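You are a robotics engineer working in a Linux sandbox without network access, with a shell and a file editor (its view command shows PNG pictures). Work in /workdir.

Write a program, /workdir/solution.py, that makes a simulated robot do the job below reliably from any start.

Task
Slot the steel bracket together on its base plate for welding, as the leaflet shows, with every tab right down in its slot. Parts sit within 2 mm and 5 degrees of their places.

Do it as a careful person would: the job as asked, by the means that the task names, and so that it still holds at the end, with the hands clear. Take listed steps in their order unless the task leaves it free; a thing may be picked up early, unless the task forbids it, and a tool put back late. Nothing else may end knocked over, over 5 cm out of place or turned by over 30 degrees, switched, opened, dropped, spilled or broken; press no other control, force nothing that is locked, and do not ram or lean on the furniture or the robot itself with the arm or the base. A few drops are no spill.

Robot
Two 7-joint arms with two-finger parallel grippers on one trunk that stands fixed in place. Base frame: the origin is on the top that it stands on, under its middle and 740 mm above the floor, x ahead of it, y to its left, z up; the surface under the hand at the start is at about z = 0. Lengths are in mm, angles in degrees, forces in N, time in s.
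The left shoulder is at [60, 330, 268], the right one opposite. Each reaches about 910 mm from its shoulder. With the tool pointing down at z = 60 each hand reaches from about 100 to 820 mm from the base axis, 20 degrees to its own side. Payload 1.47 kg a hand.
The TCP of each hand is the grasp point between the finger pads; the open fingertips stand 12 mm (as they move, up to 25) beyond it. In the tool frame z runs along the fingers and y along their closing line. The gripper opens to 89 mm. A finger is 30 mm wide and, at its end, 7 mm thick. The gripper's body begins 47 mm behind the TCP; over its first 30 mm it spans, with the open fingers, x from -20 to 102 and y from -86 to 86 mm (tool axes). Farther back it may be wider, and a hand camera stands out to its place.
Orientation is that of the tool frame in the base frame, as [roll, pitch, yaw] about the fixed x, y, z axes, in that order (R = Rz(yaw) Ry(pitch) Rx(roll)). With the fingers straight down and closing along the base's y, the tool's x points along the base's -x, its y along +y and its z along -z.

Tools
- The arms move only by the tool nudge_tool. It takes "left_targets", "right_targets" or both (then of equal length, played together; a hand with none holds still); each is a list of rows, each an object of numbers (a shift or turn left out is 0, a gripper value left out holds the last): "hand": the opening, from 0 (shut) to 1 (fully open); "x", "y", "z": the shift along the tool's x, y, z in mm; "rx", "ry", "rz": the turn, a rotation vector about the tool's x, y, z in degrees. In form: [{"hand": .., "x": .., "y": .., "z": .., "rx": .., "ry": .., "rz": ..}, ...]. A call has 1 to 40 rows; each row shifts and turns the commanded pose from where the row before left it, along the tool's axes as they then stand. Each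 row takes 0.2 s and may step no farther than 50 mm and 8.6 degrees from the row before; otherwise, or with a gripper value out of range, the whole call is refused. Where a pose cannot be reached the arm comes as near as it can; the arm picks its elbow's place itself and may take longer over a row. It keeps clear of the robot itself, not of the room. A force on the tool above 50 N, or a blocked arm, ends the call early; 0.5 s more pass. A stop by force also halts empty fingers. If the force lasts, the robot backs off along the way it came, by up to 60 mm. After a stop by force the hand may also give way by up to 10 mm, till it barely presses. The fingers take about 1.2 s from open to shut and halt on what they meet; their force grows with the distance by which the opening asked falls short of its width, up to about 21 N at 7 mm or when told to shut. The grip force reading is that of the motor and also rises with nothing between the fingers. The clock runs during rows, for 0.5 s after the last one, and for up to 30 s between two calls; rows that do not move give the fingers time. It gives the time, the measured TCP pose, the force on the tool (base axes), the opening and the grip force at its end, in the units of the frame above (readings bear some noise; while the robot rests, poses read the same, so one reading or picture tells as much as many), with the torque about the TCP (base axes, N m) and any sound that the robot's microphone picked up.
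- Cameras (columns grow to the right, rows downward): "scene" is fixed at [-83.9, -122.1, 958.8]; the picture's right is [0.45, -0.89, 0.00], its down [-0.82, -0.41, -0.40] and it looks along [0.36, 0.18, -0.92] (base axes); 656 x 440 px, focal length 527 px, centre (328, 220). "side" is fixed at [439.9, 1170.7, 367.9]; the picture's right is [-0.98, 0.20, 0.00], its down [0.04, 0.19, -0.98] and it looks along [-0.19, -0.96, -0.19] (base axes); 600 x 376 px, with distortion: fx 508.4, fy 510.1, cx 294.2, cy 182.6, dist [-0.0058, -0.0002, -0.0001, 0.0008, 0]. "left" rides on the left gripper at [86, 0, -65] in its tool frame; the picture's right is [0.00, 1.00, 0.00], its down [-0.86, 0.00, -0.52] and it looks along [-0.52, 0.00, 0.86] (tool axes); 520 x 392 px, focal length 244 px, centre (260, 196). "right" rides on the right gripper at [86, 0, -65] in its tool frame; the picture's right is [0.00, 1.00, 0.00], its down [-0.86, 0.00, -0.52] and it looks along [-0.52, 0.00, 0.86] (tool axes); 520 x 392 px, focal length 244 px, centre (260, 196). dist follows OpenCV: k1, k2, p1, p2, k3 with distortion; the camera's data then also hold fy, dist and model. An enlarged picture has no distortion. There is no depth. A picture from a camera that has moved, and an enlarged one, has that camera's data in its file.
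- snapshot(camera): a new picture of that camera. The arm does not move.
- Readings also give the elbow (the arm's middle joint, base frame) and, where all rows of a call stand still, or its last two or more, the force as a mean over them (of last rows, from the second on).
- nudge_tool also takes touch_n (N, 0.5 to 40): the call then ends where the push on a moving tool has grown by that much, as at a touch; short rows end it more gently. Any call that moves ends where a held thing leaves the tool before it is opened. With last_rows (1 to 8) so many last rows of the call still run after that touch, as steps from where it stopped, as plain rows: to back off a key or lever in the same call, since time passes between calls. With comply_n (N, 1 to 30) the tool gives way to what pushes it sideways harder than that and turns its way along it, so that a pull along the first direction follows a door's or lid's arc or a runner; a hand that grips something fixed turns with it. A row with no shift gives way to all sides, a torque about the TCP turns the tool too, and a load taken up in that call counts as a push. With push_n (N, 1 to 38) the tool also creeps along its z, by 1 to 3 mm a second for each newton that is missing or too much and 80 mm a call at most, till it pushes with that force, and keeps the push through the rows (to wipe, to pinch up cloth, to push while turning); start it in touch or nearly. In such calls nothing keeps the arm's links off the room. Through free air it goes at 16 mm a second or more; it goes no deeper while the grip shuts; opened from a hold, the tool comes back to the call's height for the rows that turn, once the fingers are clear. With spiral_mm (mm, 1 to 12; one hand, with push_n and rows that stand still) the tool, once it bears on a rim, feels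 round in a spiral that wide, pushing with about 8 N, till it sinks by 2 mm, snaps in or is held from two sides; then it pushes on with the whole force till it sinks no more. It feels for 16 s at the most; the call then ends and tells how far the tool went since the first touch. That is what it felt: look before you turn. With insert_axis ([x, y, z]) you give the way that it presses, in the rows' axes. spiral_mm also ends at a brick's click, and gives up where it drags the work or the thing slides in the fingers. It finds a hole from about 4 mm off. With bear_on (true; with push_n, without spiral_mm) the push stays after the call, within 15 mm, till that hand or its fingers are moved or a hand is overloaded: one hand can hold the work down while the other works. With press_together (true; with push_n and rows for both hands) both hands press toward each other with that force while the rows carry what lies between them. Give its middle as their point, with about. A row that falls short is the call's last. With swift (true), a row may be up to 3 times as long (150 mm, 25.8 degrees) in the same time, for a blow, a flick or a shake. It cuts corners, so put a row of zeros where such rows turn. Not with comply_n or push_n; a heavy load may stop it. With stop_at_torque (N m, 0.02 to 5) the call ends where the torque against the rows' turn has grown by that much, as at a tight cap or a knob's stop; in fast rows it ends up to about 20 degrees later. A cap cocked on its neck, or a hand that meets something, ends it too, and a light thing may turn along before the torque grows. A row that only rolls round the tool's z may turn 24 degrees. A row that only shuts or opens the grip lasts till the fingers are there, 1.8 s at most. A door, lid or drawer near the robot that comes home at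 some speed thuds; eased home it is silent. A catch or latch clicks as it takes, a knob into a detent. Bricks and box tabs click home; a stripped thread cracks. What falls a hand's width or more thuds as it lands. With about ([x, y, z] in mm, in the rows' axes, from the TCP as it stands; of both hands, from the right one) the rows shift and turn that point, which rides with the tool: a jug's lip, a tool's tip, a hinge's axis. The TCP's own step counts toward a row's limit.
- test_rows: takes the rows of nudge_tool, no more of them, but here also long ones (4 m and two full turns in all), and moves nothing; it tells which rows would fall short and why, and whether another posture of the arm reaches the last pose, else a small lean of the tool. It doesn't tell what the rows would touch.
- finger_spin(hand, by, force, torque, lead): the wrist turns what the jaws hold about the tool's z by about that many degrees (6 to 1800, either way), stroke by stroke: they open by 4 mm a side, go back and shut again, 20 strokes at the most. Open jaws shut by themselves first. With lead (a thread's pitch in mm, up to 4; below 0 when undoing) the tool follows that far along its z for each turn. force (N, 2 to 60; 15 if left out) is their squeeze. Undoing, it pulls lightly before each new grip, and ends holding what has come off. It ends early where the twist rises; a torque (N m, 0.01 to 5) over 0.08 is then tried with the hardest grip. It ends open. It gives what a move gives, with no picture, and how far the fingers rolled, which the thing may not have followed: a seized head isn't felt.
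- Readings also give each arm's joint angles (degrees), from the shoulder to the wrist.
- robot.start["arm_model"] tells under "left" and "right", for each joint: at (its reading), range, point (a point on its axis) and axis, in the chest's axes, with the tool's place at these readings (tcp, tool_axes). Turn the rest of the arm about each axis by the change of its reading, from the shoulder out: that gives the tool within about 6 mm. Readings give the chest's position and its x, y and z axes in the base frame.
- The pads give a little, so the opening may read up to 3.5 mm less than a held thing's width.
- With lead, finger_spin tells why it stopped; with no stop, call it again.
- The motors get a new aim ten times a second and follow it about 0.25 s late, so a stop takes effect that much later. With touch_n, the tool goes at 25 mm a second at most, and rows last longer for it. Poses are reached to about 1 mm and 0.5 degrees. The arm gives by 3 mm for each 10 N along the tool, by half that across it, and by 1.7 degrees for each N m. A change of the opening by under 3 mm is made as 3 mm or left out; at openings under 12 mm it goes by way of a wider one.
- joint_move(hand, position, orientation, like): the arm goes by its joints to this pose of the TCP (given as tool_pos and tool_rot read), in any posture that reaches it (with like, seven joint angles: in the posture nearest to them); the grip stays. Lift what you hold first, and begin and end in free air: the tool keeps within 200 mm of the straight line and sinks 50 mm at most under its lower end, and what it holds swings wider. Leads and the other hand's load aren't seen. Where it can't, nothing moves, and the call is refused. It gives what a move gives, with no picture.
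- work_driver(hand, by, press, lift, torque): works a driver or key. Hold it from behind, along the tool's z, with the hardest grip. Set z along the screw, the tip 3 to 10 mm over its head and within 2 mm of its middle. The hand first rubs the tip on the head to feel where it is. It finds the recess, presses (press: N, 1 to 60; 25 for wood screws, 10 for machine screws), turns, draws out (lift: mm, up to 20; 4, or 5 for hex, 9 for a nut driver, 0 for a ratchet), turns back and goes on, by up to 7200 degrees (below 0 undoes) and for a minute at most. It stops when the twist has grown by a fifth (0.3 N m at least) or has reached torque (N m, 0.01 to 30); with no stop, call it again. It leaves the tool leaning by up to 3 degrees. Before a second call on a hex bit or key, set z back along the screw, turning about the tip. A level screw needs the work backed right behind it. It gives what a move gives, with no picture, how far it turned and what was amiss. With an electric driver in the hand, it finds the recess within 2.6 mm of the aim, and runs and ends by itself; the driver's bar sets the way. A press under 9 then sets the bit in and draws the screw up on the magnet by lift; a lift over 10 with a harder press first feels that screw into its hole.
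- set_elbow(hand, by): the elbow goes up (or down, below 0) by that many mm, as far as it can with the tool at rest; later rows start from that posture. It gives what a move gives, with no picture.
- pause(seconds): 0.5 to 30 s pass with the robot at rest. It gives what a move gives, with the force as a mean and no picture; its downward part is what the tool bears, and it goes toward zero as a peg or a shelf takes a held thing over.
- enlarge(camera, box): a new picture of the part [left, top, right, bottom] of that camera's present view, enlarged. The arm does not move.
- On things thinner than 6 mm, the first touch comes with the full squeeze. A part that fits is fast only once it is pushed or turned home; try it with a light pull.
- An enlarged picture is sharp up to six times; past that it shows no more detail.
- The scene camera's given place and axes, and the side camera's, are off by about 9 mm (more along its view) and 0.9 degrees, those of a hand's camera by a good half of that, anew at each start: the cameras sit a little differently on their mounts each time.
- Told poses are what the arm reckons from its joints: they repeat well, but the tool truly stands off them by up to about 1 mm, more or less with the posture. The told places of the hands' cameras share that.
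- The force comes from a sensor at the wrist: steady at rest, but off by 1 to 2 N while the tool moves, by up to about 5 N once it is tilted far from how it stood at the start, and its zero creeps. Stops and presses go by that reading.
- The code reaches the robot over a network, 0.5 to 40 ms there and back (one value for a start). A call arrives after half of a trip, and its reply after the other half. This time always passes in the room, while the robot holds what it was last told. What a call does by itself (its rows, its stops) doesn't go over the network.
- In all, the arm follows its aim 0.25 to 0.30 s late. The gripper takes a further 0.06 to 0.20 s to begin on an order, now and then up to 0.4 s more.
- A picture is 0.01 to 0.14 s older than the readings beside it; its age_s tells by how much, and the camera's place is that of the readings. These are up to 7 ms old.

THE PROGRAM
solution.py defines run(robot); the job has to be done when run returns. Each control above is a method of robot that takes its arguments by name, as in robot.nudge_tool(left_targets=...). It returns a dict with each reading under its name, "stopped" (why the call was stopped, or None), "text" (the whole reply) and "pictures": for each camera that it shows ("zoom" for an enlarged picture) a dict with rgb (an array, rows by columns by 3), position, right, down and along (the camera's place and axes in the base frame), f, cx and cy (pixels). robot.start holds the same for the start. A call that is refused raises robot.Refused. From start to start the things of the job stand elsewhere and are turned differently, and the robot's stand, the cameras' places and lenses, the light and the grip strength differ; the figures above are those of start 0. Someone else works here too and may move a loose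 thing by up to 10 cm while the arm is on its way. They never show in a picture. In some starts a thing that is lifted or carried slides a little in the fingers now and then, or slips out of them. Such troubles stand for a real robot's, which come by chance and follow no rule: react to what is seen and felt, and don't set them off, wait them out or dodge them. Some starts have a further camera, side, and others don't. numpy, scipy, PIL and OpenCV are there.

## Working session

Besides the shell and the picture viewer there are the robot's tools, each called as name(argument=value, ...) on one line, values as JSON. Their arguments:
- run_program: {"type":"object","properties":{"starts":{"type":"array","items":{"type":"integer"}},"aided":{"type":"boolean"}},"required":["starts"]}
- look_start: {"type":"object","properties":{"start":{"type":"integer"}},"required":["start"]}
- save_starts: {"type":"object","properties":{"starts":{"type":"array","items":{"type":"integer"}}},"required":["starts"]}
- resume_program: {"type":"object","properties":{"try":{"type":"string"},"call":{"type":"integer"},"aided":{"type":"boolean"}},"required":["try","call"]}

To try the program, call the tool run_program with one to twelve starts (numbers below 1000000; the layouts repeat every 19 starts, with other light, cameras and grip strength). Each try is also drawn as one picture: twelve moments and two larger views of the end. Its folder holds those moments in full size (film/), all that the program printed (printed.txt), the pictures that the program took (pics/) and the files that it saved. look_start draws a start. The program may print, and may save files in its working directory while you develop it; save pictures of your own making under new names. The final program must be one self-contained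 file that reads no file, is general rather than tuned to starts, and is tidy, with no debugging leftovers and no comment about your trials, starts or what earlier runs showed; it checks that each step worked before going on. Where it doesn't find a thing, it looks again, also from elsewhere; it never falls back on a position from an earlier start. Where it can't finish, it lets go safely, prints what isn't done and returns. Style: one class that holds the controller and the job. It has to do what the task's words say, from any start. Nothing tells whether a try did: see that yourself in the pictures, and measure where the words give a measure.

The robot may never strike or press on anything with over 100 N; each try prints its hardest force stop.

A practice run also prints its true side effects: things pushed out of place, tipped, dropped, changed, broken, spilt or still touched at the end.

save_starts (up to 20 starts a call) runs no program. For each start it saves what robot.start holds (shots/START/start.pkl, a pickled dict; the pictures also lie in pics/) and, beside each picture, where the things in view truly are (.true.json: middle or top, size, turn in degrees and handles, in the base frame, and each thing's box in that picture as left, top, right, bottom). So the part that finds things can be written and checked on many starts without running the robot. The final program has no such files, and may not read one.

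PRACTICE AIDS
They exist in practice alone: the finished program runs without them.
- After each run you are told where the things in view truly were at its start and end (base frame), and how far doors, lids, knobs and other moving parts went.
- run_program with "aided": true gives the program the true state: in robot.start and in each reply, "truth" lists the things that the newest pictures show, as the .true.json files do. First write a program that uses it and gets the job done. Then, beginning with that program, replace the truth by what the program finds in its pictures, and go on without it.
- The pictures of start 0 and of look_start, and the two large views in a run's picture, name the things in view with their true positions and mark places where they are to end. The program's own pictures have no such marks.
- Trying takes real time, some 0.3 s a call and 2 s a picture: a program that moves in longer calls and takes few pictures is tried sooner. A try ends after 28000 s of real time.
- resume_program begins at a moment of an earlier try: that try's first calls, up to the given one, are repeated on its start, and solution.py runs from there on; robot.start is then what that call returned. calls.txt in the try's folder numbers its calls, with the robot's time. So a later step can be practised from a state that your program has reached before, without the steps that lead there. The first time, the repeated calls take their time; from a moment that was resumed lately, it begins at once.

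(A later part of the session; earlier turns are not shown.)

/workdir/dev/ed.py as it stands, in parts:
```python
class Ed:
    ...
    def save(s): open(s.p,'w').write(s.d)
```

```bash
cd /workdir && sed -n 1,420p src/d_controller.py
```

```text
# ---------------------------------------------------------------- the robot

MOUNT = pose((86, 0, -65), np.array([[0, 1, 0], [-0.8559, 0, -0.5171], [-0.5171, 0, 0.8559]]).T)
BETWEEN_FINGERS = [70, 24, 450, 310]
BENCH = (30, 520, -440, 460)
TRAVEL = 105
STILL = {"x": 0}
PARTS = (WEB, RIB, END, TOP, BOSS)


def tip_length(opening):
    """How far the fingertips stand beyond the TCP."""
    return np.sqrt(55 ** 2 - (opening / 2 - 9) ** 2) - 30


def finger_hulls(opening):
    """Convex bodies round the fingers and their links, in the tool's frame."""
    tip, half, hulls = tip_length(opening), opening / 2, []
    for side in (-1, 1):
        hulls.append([(x, side * (half + y), tip + z) for x in (-17, 17)
                      for y, z in ((0, 1), (9, 1), (0, -45), (17, -45))])
        hulls.append([(x, side * y, z) for x in (-20, 20)
                      for y, z in ((half, tip - 34), (half + 22, tip - 34), (0, -55), (half + 45, -55))])
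    return hulls


def block(xs, ys, zs):
    return [(x, y, z) for x in xs for y in ys for z in zs]


BODY_HULLS = [block((-40, 40), (-55, 55), (-60, -280)), block((20, 104), (-25, 25), (-45, -100))]


def grip_on(part, pitch=0.0):
    """The tool's pose in the frame of the part that it holds; pitch leans it about the closing line."""
    tips = posed((part.grip[0], 0, part.grip[1] + abs(pitch) / 10), roll=180) @ posed(pitch=pitch)
    return tips @ pose((0, 0, -tip_length(part.width)))


def turns_of(part):
    """The turns about its upright axis that leave a part the same."""
    return [posed(yaw=yaw) for yaw in range(0, 360, 15 if part is BOSS else 180)]


def looking_at(point, distance, yaw=180.0, lean=6.0):
    """The tool pose whose camera has the point in the middle of its picture; lean is from straight above."""
    turn = posed(roll=180, yaw=yaw) @ posed(pitch=31 - lean)
    return pose(np.array(point) - apply(turn @ MOUNT, (0, 0, distance))) @ turn


def as_row(step):
    return dict(zip(("x", "y", "z", "rx", "ry", "rz"), untwist(step).tolist()))


class BracketFitter:
    """Drives both arms and fits the bracket up."""

    def __init__(self, robot):
        self.robot = robot
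        self.hands = [SimpleNamespace(name=name, side=side, mount=MOUNT, parked=False)
                      for name, side in (("left", 1), ("right", -1))]
        self.base = None
        self.fitted = []
        self.survey_views = []
        self.emptied = []
        self.surveys = 0
        self.read(robot.start)

    # ------------------------------------------------------------ moving

    def read(self, reply):
        self.note_truth(reply)  #DBG
        for hand in self.hands:
            hand.tool = posed(reply[hand.name + "_tool_pos"], *reply[hand.name + "_tool_rot"])
            hand.opening = reply[hand.name + "_grip_width"]
            hand.force = np.array(reply.get(hand.name + "_mean force", reply[hand.name + "_contact_force"]))
        return reply["stopped"]

    def heading(self, hand, T):
        """The tool's yaw, counted on without a break over the range of this hand's wrist."""
        middle = 180 + hand.side * 125
        return middle + wrap(yaw_of(T) - middle)

    def steps_along(self, hand, path, step):
        """Short steps that lead from where the tool is through the poses of the path."""
        steps, here = [], hand.tool
        for goal in path:
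            start, turn = here, self.heading(hand, goal) - self.heading(hand, here)
            if abs(wrap(turn)) < 15 and apart(start, goal) < 50:
                turn = wrap(turn)
            lean = untwist(inv(posed(yaw=turn) @ start) @ goal)[3:]
            shift = goal[:3, 3] - start[:3, 3]
            count = int(max(np.linalg.norm(shift) / step, (abs(turn) + np.linalg.norm(lean)) / 8)) + 1
            for share in np.arange(1, count + 1) / count:
                turned = posed(yaw=share * turn) @ start @ twist([0, 0, 0, *(share * lean)])
                there = pose(start[:3, 3] + share * shift, turned[:3, :3])
                steps.append(inv(here) @ there)
                here = there
        return steps

    def play(self, hand, rows, **options):
        """Runs the rows and tells why they were stopped, if they were."""
        for first in range(0, len(rows), 40):
            reply = self.robot.nudge_tool(**{hand.name + "_targets": rows[first:first + 40]}, **options)
            stopped = self.read(reply)
            self.log("   play", hand.name, len(rows), options, hand.tool, hand.force, hand.opening, stopped)  #DBG
            if stopped and "left the tool" in stopped: self.event(hand)  #DBG
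            if stopped:
                return stopped
        return None

    def move(self, hand, *path, step=35, **options):
        hand.parked = False
        return self.play(hand, [as_row(s) for s in self.steps_along(hand, path, step)] + [STILL] * 2, **options)

    def can_reach(self, hand, path):
        steps = self.steps_along(hand, path, 100)
        while len(steps) > 40:
            steps = [a @ b for a, b in zip(steps[::2], steps[1::2] + [pose()])]
        text = self.robot.test_rows(**{hand.name + "_targets": [as_row(s) for s in steps]})["text"]
        return "fall short" not in text

    def routes(self, hand, goal, height):
        """Ways to the goal at the height of travel: straight across, or turning over the middle of the bench."""
        up, over = (raised(T, max(height - T[2, 3], 0)) for T in (hand.tool, goal))
        middle = (280, hand.side * 100, 220)
        return [up, over, goal], [up, pose(middle, up[:3, :3]), pose(middle, goal[:3, :3]), goal]

    def plan(self, hand, goal, onward=(), height=TRAVEL + 40):
        """A way to the goal that is in reach along with the poses that follow it, or None."""
        return next((way for way in self.routes(hand, goal, height) if self.can_reach(hand, [*way, *onward])), None)

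    def go(self, hand, goal):
        self.park(self.other(hand))
        way = self.plan(hand, goal)
        if way is None: self.log("   no way", hand.name, goal)  #DBG
        return self.move(hand, *(way or self.routes(hand, goal, TRAVEL + 40)[0]))

    def other(self, hand):
        return self.hands[hand is self.hands[0]]

    def park(self, hand):
        if not hand.parked:
            self.move(hand, *self.routes(hand, posed((300, hand.side * 450, 300), roll=180, yaw=180), 230)[0])
            hand.parked = True

    def set_opening(self, hand, opening):
        self.play(hand, [{"hand": min(opening / 88.0, 1.0)}] + [STILL] * 3)

    def press(self, hand, force, **options):
        """Bears straight down with this force."""
        return self.play(hand, [STILL] * 5, push_n=force, insert_axis=(-hand.tool[2, :3]).tolist(), **options)

    # ------------------------------------------------------------ looking

    def look(self, hand, window=None):
        """A view of the hand's camera, enlarged to the window if there is one."""
        if window is None:
            reply = self.robot.snapshot(camera=hand.name)
            picture = reply["pictures"][hand.name]
        else:
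            reply = self.robot.enlarge(camera=hand.name, box=window)
            picture = reply["pictures"]["zoom"]
        self.note_truth(reply)  #DBG
        other = self.other(hand)
        blind = [apply(hand.tool, hull) for hull in finger_hulls(hand.opening)]
        blind += [apply(other.tool, hull) for hull in finger_hulls(other.opening) + BODY_HULLS]
        view = make_view(picture, hand.tool @ hand.mount, blind)
        self.keep(view, picture, hand)  #DBG
        return view

    def look_closely(self, hand, T, radius):
        """An enlarged view of what lies within the radius of T."""
        picture = self.robot.start["pictures"][hand.name]
        size = np.array(picture["rgb"].shape[1::-1])
        seen = apply(inv(hand.tool @ hand.mount), T[:3, 3])
        half = size * min(picture["f"] * radius / seen[2] / size[1], 0.5)
        middle = np.clip(size / 2 + picture["f"] * seen[:2] / seen[2], half, size - half)
        return self.look(hand, np.r_[middle - half, middle + half].round().astype(int).tolist())

    def work(self):
        """The base plate and what is fitted on it, each with its pose."""
        return [(BASE, self.base)] + [(part, self.base @ T) for part, T in self.fitted]

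    def fit_base(self, view, guess, slack, reach, others=()):
        """How well the picture bears out the base plate near the guess, and its pose there."""
        def around(T):
            return [*others, *((part, T @ seat) for part, seat in self.fitted)]

        if self.base is not None and abs(wrap(yaw_of(guess) - yaw_of(self.base))) > 90:
            guess = guess @ posed(yaw=180)
        T = fit([view], BASE, guess, slack, reach, around(guess), BASE.cover)
        return support([view], BASE, T, around(T), BASE.cover), T

    def search_base(self, view, others=()):
        found = [self.fit_base(view, T, (4, 4, 4, 1, 1, 2), 4, others)
                 for T in candidates([view], BASE, BASE.rest, BENCH, 3, cell=1.5)]
        score, T = max(found, key=lambda pair: pair[0], default=(0, None))
        self.log("search_base", view.n, score, T)  #DBG
        return T if score > 0.45 else None

    def find_base(self, hand):
        """Looks over the bench till the base plate shows."""
        for x, y in ((280, 40), (280, 140), (280, -100), (200, 40), (350, 40), (280, 240), (280, -220)):
            self.go(hand, looking_at((x, y, 10), 330))
            T = self.search_base(self.look(hand))
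            if T is not None:
                self.base = posed((*T[:2, 3], BASE.rest), yaw=yaw_of(T))
                return
        raise RuntimeError("the base plate is not to be seen")

    def calibrate(self, hand):
        """Finds how the camera sits on the hand from several views of the base plate."""
        def unpack(v):
            return MOUNT @ twist(v[:6]), posed((*v[6:8], BASE.rest), yaw=v[8])

        def misses(v):
            mount, base = unpack(v)
            errors = [untwist(inv(base) @ tool @ mount @ seen) / np.repeat([0.5, 0.15], 3) for tool, seen in sights]
            return np.concatenate([*errors, v[:6] / np.repeat([6, 0.7], 3)])

        for _ in range(4):
            sights = []
            for turn, lean in ((0, 6), (55, 28), (110, 6)):
                self.go(hand, looking_at(self.base[:3, 3], 235, 180 + hand.side * turn, lean))
                view = self.look_closely(hand, self.base, 120)
                T = self.search_base(view)
                if T is not None:
                    T = self.fit_base(view, T, (5, 5, 5, 2, 2, 2), 1.5)[1]
                    self.show(view, [(BASE, T, (), BASE.cover)])  #DBG
                    sights.append((hand.tool, inv(view.camera) @ T))
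            if len(sights) == 3:
                result = least_squares(misses, [0] * 6 + [*self.base[:2, 3], yaw_of(self.base)])
                self.log("calibrate", hand.name, result.x, "res", np.abs(result.fun).max())  #DBG
                if np.abs(result.fun).max() < 4:
                    hand.mount, self.base = unpack(result.x)
                    return
            self.find_base(hand)
        raise RuntimeError(f"the {hand.name} camera could not be calibrated")

    def survey(self):
        """Takes fresh pictures of the bench, each time from other places."""
        x, y = ((270, 0), (200, -40), (340, 40))[self.surveys % 3]
        self.surveys += 1
        self.survey_views, self.emptied = [], []
        for hand in sorted(self.hands, key=lambda hand: hand.parked):
            for out in (120, 280):
                self.go(hand, looking_at((x, hand.side * (out + y), 0), 330))
                self.survey_views.append(self.look(hand))

    def on_base(self, T):
        return bool(np.all(np.abs(apply(inv(self.base), T[:3, 3])[:2]) < (95, 65)))

    def spot(self, part):
        """Where the last survey seems to show loose parts of this kind, the likeliest first."""
        views, found = self.survey_views, []
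        for T in candidates(views, part, part.rest, BENCH, 6):
            if not self.on_base(T) and all(apart(T, place) > 12 for place in self.emptied):
                T = fit(views, part, T, (3, 3, 0.7, 0.7, 0.3, 3), 2.5, above=part.cover)
                found.append((support(views, part, T, above=part.cover, least=0.4), T))
        self.log("spot", part.name, *[f"{s:.2f}({self.true(part, T)[0]})" for s, T in found])  #DBG
        return [T for score, T in sorted(found, key=lambda pair: -pair[0]) if score > 0.3][:3]

    def confirm(self, hand, part, T):
        """The pose of a loose part by a close look from where the hand is, or None if it is not at T."""
        view = self.look_closely(hand, T @ pose((0, 0, part.far / 2)), part.radius + 10)
        T = fit([view], part, T, (3, 3, 0.3, 0.4, 0.2, 2), 3, above=part.cover)
        score = support([view], part, T, above=part.cover)
        self.log("confirm", view.n, part.name, score, T, self.true(part, T))  #DBG
        self.show(view, [(part, T, (), part.cover)])  #DBG
        return posed((*T[:2, 3], part.rest), yaw=yaw_of(T)) if score > 0.55 else None

    def find(self, part):
        """The hand on the side of a loose part of this kind, and the part's pose."""
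        for _ in range(3):
            for T in self.spot(part):
                hand = self.hands[int(T[1, 3] < 0)]
                self.go(hand, looking_at((np.clip(T[0, 3], 210, 350), np.clip(T[1, 3], -280, 280) * 0.85, 0), 300))
                T = self.confirm(hand, part, T)
                if T is not None:
                    return hand, T
            self.survey()
        raise RuntimeError(f"no {part.name} is to be seen")

    # ------------------------------------------------------------ picking up

    def awkwardness(self, hand, tool):
        """How badly a tool pose suits the arm and the room round the work."""
        camera_x = apply(tool, (100, 0, 0))[0]
        return (abs(self.heading(hand, tool) - 180 - hand.side * 30) / 90
                + max(130 - camera_x, camera_x - 420, 0) / 30)

    def choose_grip(self, hand, part, T):
        """The easiest grip in reach: the part's pose as the hand takes it, the grip, and the way to hover over it."""
        self.park(self.other(hand))
        clutter = clutter_round(self.look(hand), T[:3, 3]) if part is BOSS else np.zeros((0, 3))

        def cost(option):
            turned, pitch = option
            x, y, _ = np.abs(apply(inv(turned), clutter) - (0, 0, 0)).T
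            ahead = apply(inv(turned), clutter)[:, 0]
            under_fingers = np.sum((x < 22) & (y > 22) & (y < 40))
            under_body = np.sum((ahead > -30) & (ahead < 110) & (y < 90))
            return (self.awkwardness(hand, turned @ grip_on(part, pitch)) + abs(pitch) / 12
                    + under_fingers / 2 + under_body / (500 if pitch >= 0 else 150))

        pitches = (0, 15, -15, 28, -22) if part is BOSS else (0,)
        for turned, pitch in sorted(((T @ turn, pitch) for turn in turns_of(part) for pitch in pitches), key=cost):
            grip = grip_on(part, pitch)
            way = self.plan(hand, self.approach(turned @ grip, part)[0], self.approach(turned @ grip, part)[1:])
            if way is not None:
                self.log("grip", hand.name, turned @ grip, cost((turned, pitch)))  #DBG
                return turned, grip, way
        return None

    def approach(self, tool, part):
        """The poses that lead down to a grip: along the fingers from the height of travel, then straight down."""
        near = raised(tool, 30)
        return near @ pose((0, 0, min(30 + part.rest + part.grip[1] - TRAVEL, 0))), near, tool

    def pick(self, hand, part, T, grip):
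        """Takes the part at T from the hover over it; tells whether it is in the hand."""
        self.set_opening(hand, part.width + (18 if part.width < 10 else 12))
        T = self.confirm(hand, part, T)
        if T is None:
            return False
        hover, near, at = self.approach(T @ grip, part)
        self.move(hand, hover)
        if not self.move(hand, near, at, step=5, touch_n=6) and self.confirm(hand, part, T) is not None:
            self.set_opening(hand, 0)
            if abs(hand.opening - part.width + 0.5) < 3.5:
                hand.hold = inv(hand.tool) @ T
                hand.hold[1, 3] = 0
                hand.clearness = None
                hand.grasp = hand.hold  #DBG
                self.move(hand, near, hover, raised(hover, TRAVEL - (hover @ hand.hold)[2, 3]), step=8)
                return hand.opening > part.width - 4
            self.set_opening(hand, part.width + 12)
        self.move(hand, raised(hand.tool, 15), hover, step=8)
        return False

    def fetch(self, part):
        """Gets a part of this kind into one of the hands."""
        for _ in range(5):
            nearer, T = self.find(part)
            for hand in sorted(self.hands, key=lambda hand: hand is not nearer):
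                choice = self.choose_grip(hand, part, T)
                if choice is not None:
                    self.move(hand, *choice[2])
                    if self.pick(hand, part, *choice[:2]):
                        self.emptied.append(T)
                        return hand
                    break
            self.survey()
        raise RuntimeError(f"the {part.name} could not be picked up")

    # ------------------------------------------------------------ fitting

    def watch(self, hand, place, best):
        """Sets the hand aside where its camera sees the place, if it can along the best direction."""
        def cost(tool):
            return (3 * (1 - abs(tool[:3, 0] @ best)) + max(apply(tool, (86, 0, -65))[0] - 400, 0) / 20
                    + max(230 - tool[0, 3], 0) / 60)

        tools = [looking_at((*place[:2], 105), 350, hand.side * bearing, 59) for bearing in range(30, 130, 15)]
        for tool in sorted(tools, key=cost):
            way = self.plan(hand, tool, height=200)
            if way is not None:
                self.move(hand, *way)
                return
        self.log("   no way to watch")  #DBG

    def both_views(self, hand, part, T):
        """Views of a part at T from both hands, placed by the base plate; none if that is not where it was."""
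        views = []
        for seer in (hand, self.other(hand)):
            if seer is hand:
                view = self.look(hand, BETWEEN_FINGERS)
            elif not seer.parked:
                view = self.look_closely(seer, pose((T[:3, 3] + self.base[:3, 3]) / 2 + (0, 0, 15)), 95)
            else:
                break
            score, base = self.fit_base(view, self.base, (3, 3, 2, 0.2, 0.2, 1.5), 3.5, [(part, T)])
            self.log("   base", view.n, score, base, self.true(BASE, base))  #DBG
            if score < 0.35:
                break
            if seer is hand:
                self.base = base
            view.camera = self.base @ inv(base) @ view.camera
            views.append(view)
        return views

    def sight(self, hand, part):
        """Measures the base plate and the held part together; tells whether both showed."""
        def tried(guess):
            T = fit(views, part, guess, (3, 1.5, 3, 0.2, 2, 0.2), 3, self.work())
            return support(views, part, T, self.work()), T

        views = self.both_views(hand, part, hand.tool @ hand.hold)
        if not views:
            return False
        score, held = tried(hand.tool @ hand.hold)
        if hand.clearness is None or score < 0.85 * hand.clearness:
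            pads = hand.tool @ pose((0, 0, 12))
            slid = [tried(raised(pads @ posed(pitch=pitch) @ inv(pads) @ hand.tool @ hand.hold, -drop))
                    for drop in range(0, 21, 4) for pitch in (0, -5, 5)]
            self.log("   slid", score, *[round(s, 2) for s, _ in slid])  #DBG
            score, held = max([(score * 1.03, held), *slid], key=lambda pair: pair[0])
        hand.hold, hand.clearness = inv(hand.tool) @ held, score
        self.log("sight", views[0].n, part.name, "held", score, untwist(inv(hand.grasp) @ hand.hold), self.true(part, held), len(views), [round(support([v], part, held, self.work()), 2) for v in views])  #DBG
        for view in views: self.show(view, [(part, held, self.work()), (BASE, self.base, [(part, held)] + self.work()[1:], BASE.cover)])  #DBG
        return score > 0.3

    def over(self, hand, seat, height):
        """The tool pose that puts the held part this high over its seat."""
        return self.base @ raised(seat, height) @ inv(hand.hold)

    def height_over(self, hand, seat):
        return (inv(self.base @ seat) @ hand.tool @ hand.hold)[2, 3]
```

```bash
cd /workdir && sed -n 421,900p src/d_controller.py; cat dev/debug.py
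```

```text
    def line_up(self, hand, seat, height):
        for _ in range(4):
            miss = untwist(inv(self.base @ raised(seat, height)) @ hand.tool @ hand.hold)
            if np.linalg.norm(miss[:2]) < 0.35 and abs(miss[2]) < 1.2 and np.abs(miss[3:]).max() < 0.3:
                return
            if self.move(hand, self.over(hand, seat, height), step=4, touch_n=5):
                return

    def ease_down(self, hand, seat, height, spiral):
        """Lowers the held part to this height over its seat, feeling for the slots; tells whether it got there."""
        def there():
            self.log("   ease", self.height_over(hand, seat))  #DBG
            return self.height_over(hand, seat) < height + 2

        self.move(hand, raised(hand.tool, height - self.height_over(hand, seat)), step=1.5, touch_n=5)
        if there():
            return True
        self.press(hand, 7)
        if there():
            return True
        self.press(hand, 10, spiral_mm=spiral)
        return there()

    def place(self, hand, part, seat):
        """Carries the held part to its seat and sets it in; tells whether it went down."""
        height = TRAVEL - hand.hold[2, 3] * hand.tool[2, 2]
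        for seat in sorted((seat @ turn for turn in turns_of(part)),
                           key=lambda seat: self.awkwardness(hand, self.over(hand, seat, 0))):
            way = self.plan(hand, self.over(hand, seat, TRAVEL - BASE.rest - seat[2, 3]), [self.over(hand, seat, 0)], height)
            if way is not None:
                break
        else:
            raise RuntimeError(f"the seat of the {part.name} is out of reach")
        if self.move(hand, *way):
            return False
        self.watch(self.other(hand), hand.tool[:3, 3], hand.tool[:3, 0 if part is BOSS else 1])
        if not self.sight(hand, part):
            return False
        for stage, below in zip(part.stages, [*(s + 4 for s in part.stages[1:]), 0]):
            if self.height_over(hand, seat) < below + 2:
                continue
            for turn, spiral in ((0, 2), (0.6, 2), (-0.6, 3), (0, 4)):
                self.move(hand, self.over(hand, seat, stage + 4), step=4, touch_n=5)
                if not self.sight(hand, part):
                    return False
                self.line_up(hand, seat @ posed(yaw=turn), stage + 2.5)
                if self.ease_down(hand, seat, below, spiral):
                    break
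            else:
                return False
        self.press(hand, 10)
        self.log("   pressed", self.height_over(hand, seat))  #DBG
        return True

    def let_go(self, hand, part):
        self.set_opening(hand, part.width + 10)
        self.move(hand, raised(hand.tool, TRAVEL + 45 - hand.tool[2, 3]), step=10, touch_n=6)

    def measure(self, hand, part, seat):
        """Where a part stands on the base plate."""
        views = self.both_views(hand, part, self.base @ seat)
        T = fit(views, part, self.base @ seat, (2, 2, 3, 1, 2, 1), 3, self.work(), 1)
        score = support(views, part, T, self.work(), 1)
        self.log("measure", views[0].n, part.name, score, untwist(inv(self.base @ seat) @ T), self.true(part, T))  #DBG
        for view in views: self.show(view, [(part, T, self.work(), 1), (BASE, self.base, [(part, T)] + self.work()[1:], BASE.cover)])  #DBG
        return inv(self.base) @ T

    def holds(self, hand, part):
        return hand.opening > part.width - 4

    def fit_up(self, part):
        for _ in range(5):
            hand = self.fetch(part)
            free = [seat for seat in part.seats if all(p is not part or apart(seat, T) > 10 for p, T in self.fitted)]
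            seat = max(free, key=lambda seat: hand.side * (self.base @ seat)[1, 3])
            if self.place(hand, part, seat):
                self.let_go(hand, part)
                self.measure(hand, part, seat)
                self.fitted.append((part, seat))
                return
            self.play(hand, [STILL] * 5)
            if self.holds(hand, part):
                self.look(hand); self.robot.snapshot(camera="scene")  #DBG
                raise RuntimeError(f"the {part.name} does not go in")
            self.survey()

    def run(self):
        try:
            self.find_base(self.hands[0])
            for hand in self.hands:
                self.calibrate(hand)
            self.survey()
            for part in PARTS:
                for _ in part.seats:
                    self.fit_up(part)
        except RuntimeError as trouble:
            print("Not finished:", trouble)
        for hand in self.hands:
            self.park(hand)


def run(robot):
    BracketFitter(robot).run()


import pickle, os  #DBG
np.set_printoptions(precision=2, suppress=True, linewidth=250)
_NAMES = {'slotted base plate': BASE, 'long web': WEB, 'cross rib': RIB, 'end plate': END, 'top plate': TOP, 'round boss': BOSS}
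_MID = {'base plate': -5, 'long web': 25.75, 'cross rib': 29.5, 'end plate': 13.75, 'top plate': 4, 'round boss': 7.5}
_S = SimpleNamespace(n=0, truth=[], time=0)
def _fmt(x):
    if isinstance(x, np.ndarray) and x.shape == (4, 4):
        return str(np.r_[x[:3, 3], Rotation.from_matrix(x[:3, :3]).as_euler('xyz', degrees=True)])
    if isinstance(x, float): return f'{x:.2f}'
    return str(x)
def _log(self, *a):
    with open('log.txt', 'a') as f: f.write(f'{_S.time:.0f} ' + ' '.join(_fmt(x) for x in a).replace('\n', ' ') + '\n')
def _note(self, reply):
    _S.time = reply.get('time', _S.time)
    if reply.get('truth'): _S.truth = reply['truth']
    for k in reply:
        if 'sound' in k or 'hear' in k: _log(self, 'SOUND', k, reply[k])
def _true(self, part, T):
    c = apply(T, (0, 0, _MID[part.name]))
    ts = [t for t in _S.truth if _NAMES.get(t['name']) is part]
    if not ts: return ('-',)
    t = min(ts, key=lambda t: np.linalg.norm(c - t['centre']))
    return int(np.linalg.norm(c - t['centre'])), c - t['centre'], round(wrap(2 * (yaw_of(T) - t['yaw'])) / 2, 1), t['tilt']
def _keep(self, view, picture, hand):
    _S.n += 1; view.n = _S.n
    os.makedirs('v', exist_ok=True)
    pickle.dump(dict(picture=picture, clear=view.clear, tool=hand.tool, mount=hand.mount, opening=hand.opening, hand=hand.name, base=self.base, truth=_S.truth,
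                     hold=getattr(hand, 'hold', None), fitted=[(p.name, T) for p, T in self.fitted]), open(f'v/{_S.n:03d}.pkl', 'wb'))
def _show(self, view, items, s=2):
    im = cv2.resize(np.clip(view.rgb * (0.7 + 0.3 * view.clear[..., None]) + np.array([40, 0, 0]) * (1 - view.clear[..., None]), 0, 255).astype(np.uint8), None, fx=s, fy=s, interpolation=cv2.INTER_CUBIC)
    cols = [(255, 0, 0), (0, 255, 0), (255, 255, 0), (255, 0, 255), (0, 255, 255), (255, 128, 0)]
    for k, it in enumerate(items):
        for u, v in outline(view, *it)[1]:
            cv2.circle(im, (int(((u + .5) * s - .5) * 16), int(((v + .5) * s - .5) * 16)), 14, cols[k % 6], -1, cv2.LINE_AA, 4)
    cv2.imwrite(f'v/{view.n:03d}.jpg', im[:, :, ::-1])
BracketFitter.log, BracketFitter.note_truth, BracketFitter.true, BracketFitter.keep, BracketFitter.show = _log, _note, _true, _keep, _show

def _event(self, hand):
    self.robot.pause(seconds=1.5)
    r = self.robot.snapshot(camera='scene'); a = r.get('truth', [])
    r = self.robot.snapshot(camera=hand.name); a = a + [t for t in r.get('truth', []) if t not in a]
    _log(self, 'EVENT', *[(t['name'], t['centre'], t['yaw'], t['tilt']) for t in a if t['name'] in _NAMES and np.linalg.norm(np.array(t['centre'][:2]) - hand.tool[:2, 3]) < 130 and t['name'] != 'slotted base plate'])
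BracketFitter.event = _event
```

```bash
cd /workdir && ls runs/014_start15 runs/014_start15/film runs/014_start15/pics | head -80; for s in 15 22 19 21; do echo == $s; grep -n -B6 -A3 "left the tool" runs/014_start$s/log.txt | cut -c1-260; done
```

```text
runs/014_start15:
calls.txt
film
film.png
log.txt
pics
printed.txt
solution.py
v

runs/014_start15/film:
00_0s.png
01_12s.png
02_27s.png
03_47s.png
04_58s.png
05_70s.png
06_80s.png
07_89s.png
08_102s.png
09_126s.png
10_144s.png
11_153s.png

runs/014_start15/pics:
000_left.json
000_left.png
000_right.json
000_right.png
000_scene.json
000_scene.png
000_side.json
000_side.png
005_left.json
005_left.png
008_zoom.json
008_zoom.png
012_zoom.json
012_zoom.png
016_zoom.json
016_zoom.png
021_zoom.json
021_zoom.png
025_zoom.json
025_zoom.png
029_zoom.json
029_zoom.png
033_right.json
033_right.png
036_right.json
036_right.png
041_left.json
041_left.png
045_left.json
045_left.png
049_zoom.json
049_zoom.png
053_zoom.json
053_zoom.png
057_zoom.json
057_zoom.png
065_scene.json
065_scene.png
066_left.json
066_left.png
070_left.json
070_left.png
074_left.json
074_left.png
079_right.json
079_right.png
082_right.json
082_right.png
086_right.json
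086_right.png
089_right.json
089_right.png
094_left.json
094_left.png
097_left.json
== 15
30-68 confirm 13 long web 0.75 [260.42 215.31  14.58  -0.03   0.1  179.89] (0, array([0.37, 0.29, 0.33]), -0.1, 0)
31-70    play left 3 {} [ 260.7  215.3  129.5  179.7    0.  -179.9] [-0.01  0.3   0.15] 24.30 None
32-73    play left 15 {'touch_n': 6} [ 260.1  214.8   73.9 -179.8    0.   179.6] [0.01 0.38 0.03] 24.30 None
33-73 confirm 14 long web 0.80 [260.54 215.29  14.52  -0.21   0.14 179.91] (0, array([0.48, 0.2 , 0.27]), -0.1, 0)
34-75    play left 4 {} [ 260.1  214.7   73.9 -179.8    0.   179.6] [0.07 0.35 0.12] 6.00 None
35-79    play left 15 {} [ 260.7  215.4  163.9 -179.8    0.  -179.9] [-0.2   0.5  -3.25] 6.00 None
36:80    play left 9 {} [249.4  87.8 164.3 179.6  -0.2 146.3] [0.  0.3 0.2] 0.00 stopped in row 7 (left hand): the held thing left the tool; the commanded pose is now the measured one
37-80 EVENT ('long web', [243.0, 112.0, 13.0], -18.0, 90)
38-84    play left 5 {} [249.3  87.8 164.1 179.6  -0.2 146.3] [-0.01  0.39  0.16] 0.00 None
39-87    play left 12 {} [ 215.5   79.5  233.2  179.9  -25.2 -179.8] [-0.57  0.88 -0.03] 0.00 None
== 22
30-69 confirm 13 long web 0.75 [309.09 265.25  14.46  -0.07   0.04 179.8 ] (0, array([-0.93,  0.22,  0.21]), -0.2, 0)
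31-70    play left 3 {} [ 308.5  265.6  129.5 -179.8   -0.1  179.8] [-0.11 -0.02  0.13] 23.90 None
32-73    play left 15 {'touch_n': 6} [309.5 265.6  73.9 179.5   0.  179.8] [-0.02 -0.06  0.3 ] 23.90 None
33-73 confirm 14 long web 0.79 [309.5  264.96  14.5   -0.07   0.07 179.71] (0, array([-0.53, -0.07,  0.25]), -0.3, 0)
34-75    play left 4 {} [309.5 265.5  73.9 179.6   0.1 179.8] [-0.12 -0.36  0.31] 6.00 None
35-79    play left 15 {} [308.9 264.8 164.3 180.    0.3 179.8] [-0.46 -0.08 -3.09] 6.00 None
36:81    play left 20 {} [ 309.8  208.   163.7  179.5    0.2 -133. ] [-0.5 -0.2  0.5] 0.00 stopped in row 8 (left hand): the held thing left the tool; the commanded pose is now the measured one
37-81 EVENT ('long web', [344.0, 213.0, 20.0], 8.0, 95) ('cross rib', [310.0, 315.0, 44.0], 0.0, 0)
38-84    play left 5 {} [ 309.8  208.   163.7  179.5    0.1 -133.1] [-0.3   0.04  0.39] 0.00 None
39-88    play left 14 {} [215.6  78.9 233.  180.  -25.2 179.9] [-1.21 -0.4   0.19] 0.00 None
== 19
171-282    play left 4 {} [ 282.4  315.6  130.2 -180.     0.  -179.8] [ 0.25  0.06 -0.13] 23.90 None
172-282 confirm 48 end plate 0.76 [ 259.43  314.89   15.21    0.04    0.01 -179.94] (0, array([-0.58, -0.1 , -0.04]), 0.1, 0)
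173-283    play left 3 {} [ 283.   314.4  129.9 -180.     0.  -179.8] [ 0.26  0.17 -0.12] 23.90 None
174-287    play left 19 {'touch_n': 6} [ 281.7  315.7   52.9 -180.     0.  -179.8] [0.2  0.17 0.06] 23.90 None
175-287 confirm 49 end plate 0.77 [259.53 314.92  14.95  -0.52  -0.06 179.88] (0, array([-0.45, -0.2 , -0.3 ]), -0.1, 0)
176-289    play left 4 {} [ 281.7  315.4   52.7 -179.9    0.  -179.8] [ 0.29 -1.03  0.09] 6.10 None
177:291    play left 14 {} [ 282.5  315.5   94.6 -180.     0.1 -179.8] [ 0.2  0.3 -0.3] 0.00 stopped in row 6 (left hand): the held thing left the tool; the commanded pose is now the measured one
178-291 EVENT ('end plate', [265.0, 315.0, 29.0], 0.0, 0)
179-296    play left 13 {} [ 215.1   80.1  233.1 -179.7  -24.8  179.8] [-0.25 -0.15  0.17] 0.00 None
180-298    play left 9 {} [ 214.6  240.   233.5  179.7  -25.3 -179.7] [-0.11  0.6  -0.18] 0.00 None
--
264-443    play right 4 {} [ 300.7 -246.8  126.6  180.    -0.3  174.4] [-0.43  0.62  0.15] 69.30 None
265-443 confirm 73 top plate 0.82 [ 300.58 -246.58   11.77    0.23    0.03  174.18] (0, array([ 0.58,  0.44, -0.23]), 0.2, 0)
266-444    play right 3 {} [ 300.7 -246.8  126.6 -179.7    0.1  173.9] [-0.48  0.72  0.23] 69.30 None
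267-450    play right 23 {'touch_n': 6} [ 300.4 -246.4   26.8  179.6   -0.2  174.4] [-0.5   0.69  0.17] 69.30 None
268-450 confirm 74 top plate 0.74 [ 300.61 -246.43   11.83   -0.24    0.26  174.31] (0, array([ 0.59,  0.56, -0.17]), 0.3, 0)
269-452    play right 4 {} [ 300.2 -246.6   26.7  179.7   -0.2  174.4] [-0.66  0.59  0.86] 56.10 None
270:454    play right 16 {} [ 300.6 -246.   107.2 -179.8    0.3  174.5] [-0.5  1.1  0.2] 24.40 stopped in row 11 (right hand): the held thing left the tool; the commanded pose is now the measured one
271-454 EVENT ('top plate', [303.0, -223.0, 13.0], 0.0, 19)
272-459    play right 9 {} [ 354.9 -160.3  233.   179.9  -24.8  179.9] [-0.71  1.04  0.68] 0.00 None
273-461    play right 9 {} [ 355.8 -319.4  232.5 -179.9  -24.9 -179.8] [-0.66  0.39  0.23] 0.00 None
== 21
250-415    play right 4 {} [ 357.4 -195.6  126.4 -179.9   -0.1  178.9] [ 0.37  0.17 -0.07] 68.80 None
251-415 confirm 66 top plate 0.85 [ 356.86 -195.75   11.74   -0.16   -0.05  178.7 ] (0, array([-0.14,  0.24, -0.26]), -0.3, 0)
252-417    play right 3 {} [ 357.4 -195.6  126.4 -179.9   -0.1  178.4] [ 0.41  0.04 -0.06] 68.80 None
253-422    play right 23 {'touch_n': 6} [ 357.  -195.6   26.5  180.     0.3  178.9] [ 0.83 -0.14 -0.01] 68.80 None
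254-422 confirm 67 top plate 0.80 [ 356.75 -195.86   11.8    -0.12    0.17  178.71] (0, array([-0.26,  0.13, -0.2 ]), -0.3, 0)
255-424    play right 4 {} [ 357.1 -195.6   26.6  179.7    0.2  178.9] [0.48 0.19 0.38] 56.00 None
256:426    play right 16 {} [ 357.3 -195.    87.8  180.     0.2  178.9] [ 0.8  0.1 -0.1] 16.40 stopped in row 9 (right hand): the held thing left the tool; the commanded pose is now the measured one
257-426 EVENT ('top plate', [358.0, -172.0, 13.0], 1.0, 18)
258-431    play right 11 {} [ 214.5  -80.3  233.2  179.9  -24.8 -179.8] [ 0.5  -0.66 -0.17] 0.00 None
259-433    play right 9 {} [ 215.  -239.5  232.6 -179.9  -25.2  179.8] [ 0.88 -1.24 -0.2 ] 0.00 None
```

View /workdir/start0/pics/000_scene.png

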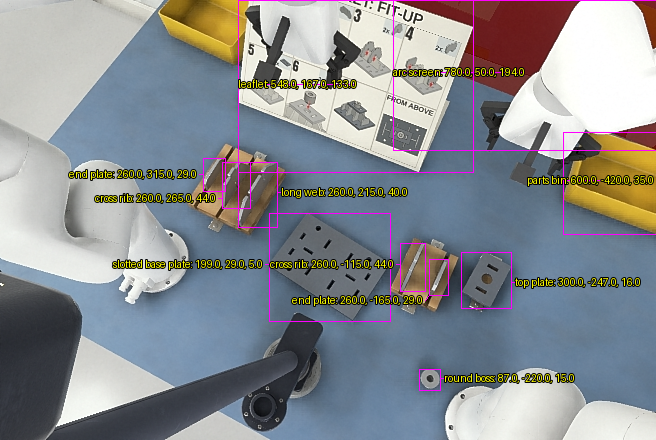

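```bash
cd /workdir && cat dev/mont.py dev/summ.py dev/off.py dev/ed.py; for s in 15 22 19 21; do grep -n "scene" runs/014_start$s/calls.txt | tail -2 | cut -c1-150; ls runs/014_start$s/pics/*scene.png; done
```

```text
import sys
from PIL import Image
def mont(out,files,cols=2,scale=1.0,rot=()):
    ims=[Image.open(f).convert('RGB') for f in files]
    ims=[im.rotate(180) if i in rot else im for i,im in enumerate(ims)]
    ims=[im.resize((int(im.width*scale),int(im.height*scale)),Image.LANCZOS) for im in ims]
    w=max(i.width for i in ims);h=max(i.height for i in ims)
    W=Image.new('RGB',(w*cols,h*((len(ims)+cols-1)//cols)))
    for i,im in enumerate(ims):W.paste(im,(w*(i%cols),h*(i//cols)))
    W.save(out)
if __name__=='__main__':
    mont(sys.argv[1],sys.argv[4:],int(sys.argv[2]),float(sys.argv[3]))
import sys,re,glob
for d in sorted(sum((glob.glob(f'/workdir/runs/{a}*') for a in sys.argv[1:]),[]),key=lambda d:(d.split('_')[0],int(d.split('start')[-1]))):
    try: L=open(d+'/log.txt').read().splitlines()
    except OSError: print(d,'no log'); continue
    conf=[float(re.search(r' (-?\d\.\d\d) \[',l).group(1)) for l in L if ' confirm ' in l]
    sb=[float(l.split()[3]) for l in L if '    base ' in l]
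    sh=[float(re.search(r'held (-?\d\.\d\d)',l).group(1)) for l in L if ' sight ' in l]
    stops=[l for l in L if ' play ' in l and not l.endswith('None')]
    odd=[l for l in stops if 'as much as was asked' not in l and 'it sank' not in l]
    print(d.split('/')[-1],'confirm',sorted(conf)[:3],'base',sorted(sb)[:2],'held',sorted(sh)[:3],'touches',len(stops)-len(odd),'spirals',sum('spiral_mm' in l for l in L),'noway',sum('no way' in l for l in L),'cal',[l.split()[-1] for l in L if ' calibrate ' in l])
    for l in odd+[l for l in L if 'SOUND' in l or 'EVENT' in l]: print('     ',re.sub(r"\{.*\}","",l)[:230])
    sl={}
    for l in L:
        m=re.search(r'sight (\d+) (\w+ \w+) held (\S+) \[([^]]*)\] \((\d+)',l)
        if m:
            sh=[float(x) for x in m.group(4).split()]
            if max(map(abs,sh))>2 or int(m.group(5))>2:
                key=(m.group(2),round(sh[2]/2),round(sh[4]/2),int(m.group(5))>2)
                if key not in sl: sl[key]=1; print('      slide',l.split()[0],m.group(1),m.group(2),m.group(3),sh[0],sh[2],sh[4],'err',m.group(5))
import sys,pickle,time,glob,re
for f in ('src/a_geometry.py','src/b_parts.py','src/c_vision.py','src/d_controller.py','dev/draw.py'): exec(open('/workdir/'+f).read())
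np.set_printoptions(precision=1,suppress=True,linewidth=170)
BY={p.name:p for p in (BASE,)+PARTS}
def load(d,n):
    s=SimpleNamespace(**pickle.load(open(f'{d}/v/{int(n):03d}.pkl','rb')))
    s.view=make_view(s.picture,s.tool@s.mount,[apply(s.tool,h) for h in finger_hulls(s.opening)])
    if s.base is not None: s.work=[(BASE,s.base)]+[(BY[p],s.base@T) for p,T in s.fitted]
    return s
def logged(pattern,word):
    for d in sorted(glob.glob('/workdir/runs/'+pattern)):
        for l in open(d+'/log.txt'):
            m=re.search(word+r' (\d+) (\w+ \w+)',l)
            if m: yield d,int(m.group(1)),BY[m.group(2)],l
class Ed:
    def __init__(s,path='/workdir/src/d_controller.py'): s.p=path; s.d=open(path).read()
    def rep(s,old,new):
        assert s.d.count(old)==1,(s.d.count(old),old)
        s.d=s.d.replace(old,new)
    def between(s,a,b,new):
        i=s.d.index(a); j=s.d.index(b,i) if b else len(s.d); s.d=s.d[:i]+new+s.d[j:]
    def save(s): open(s.p,'w').write(s.d)
runs/014_start15/pics/000_scene.png
runs/014_start15/pics/065_scene.png
runs/014_start22/pics/000_scene.png
runs/014_start22/pics/064_scene.png
runs/014_start19/pics/000_scene.png
runs/014_start19/pics/203_scene.png
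runs/014_start19/pics/306_scene.png
runs/014_start21/pics/000_scene.png
runs/014_start21/pics/281_scene.png
```

```bash
cd /workdir && python3 - <<'P'
from PIL import Image
fs=['runs/014_start15/pics/065_scene.png','runs/014_start22/pics/064_scene.png','runs/014_start19/pics/306_scene.png','runs/014_start21/pics/281_scene.png']
W=Image.new('RGB',(1600,1040))
for i,f in enumerate(fs):
    im=Image.open(f).convert('RGB').crop((150,100,550,360)).resize((800,520),Image.LANCZOS)
    W.paste(im,(800*(i%2),520*(i//2)))
W.save('/tmp/a.png')
P
python3 dev/mont.py /tmp/b.png 2 1.4 runs/014_start15/pics/066_left.png runs/014_start22/pics/065_left.png runs/014_start19/pics/307_right.png runs/014_start21/pics/282_right.png
```

```text
(no output)
```

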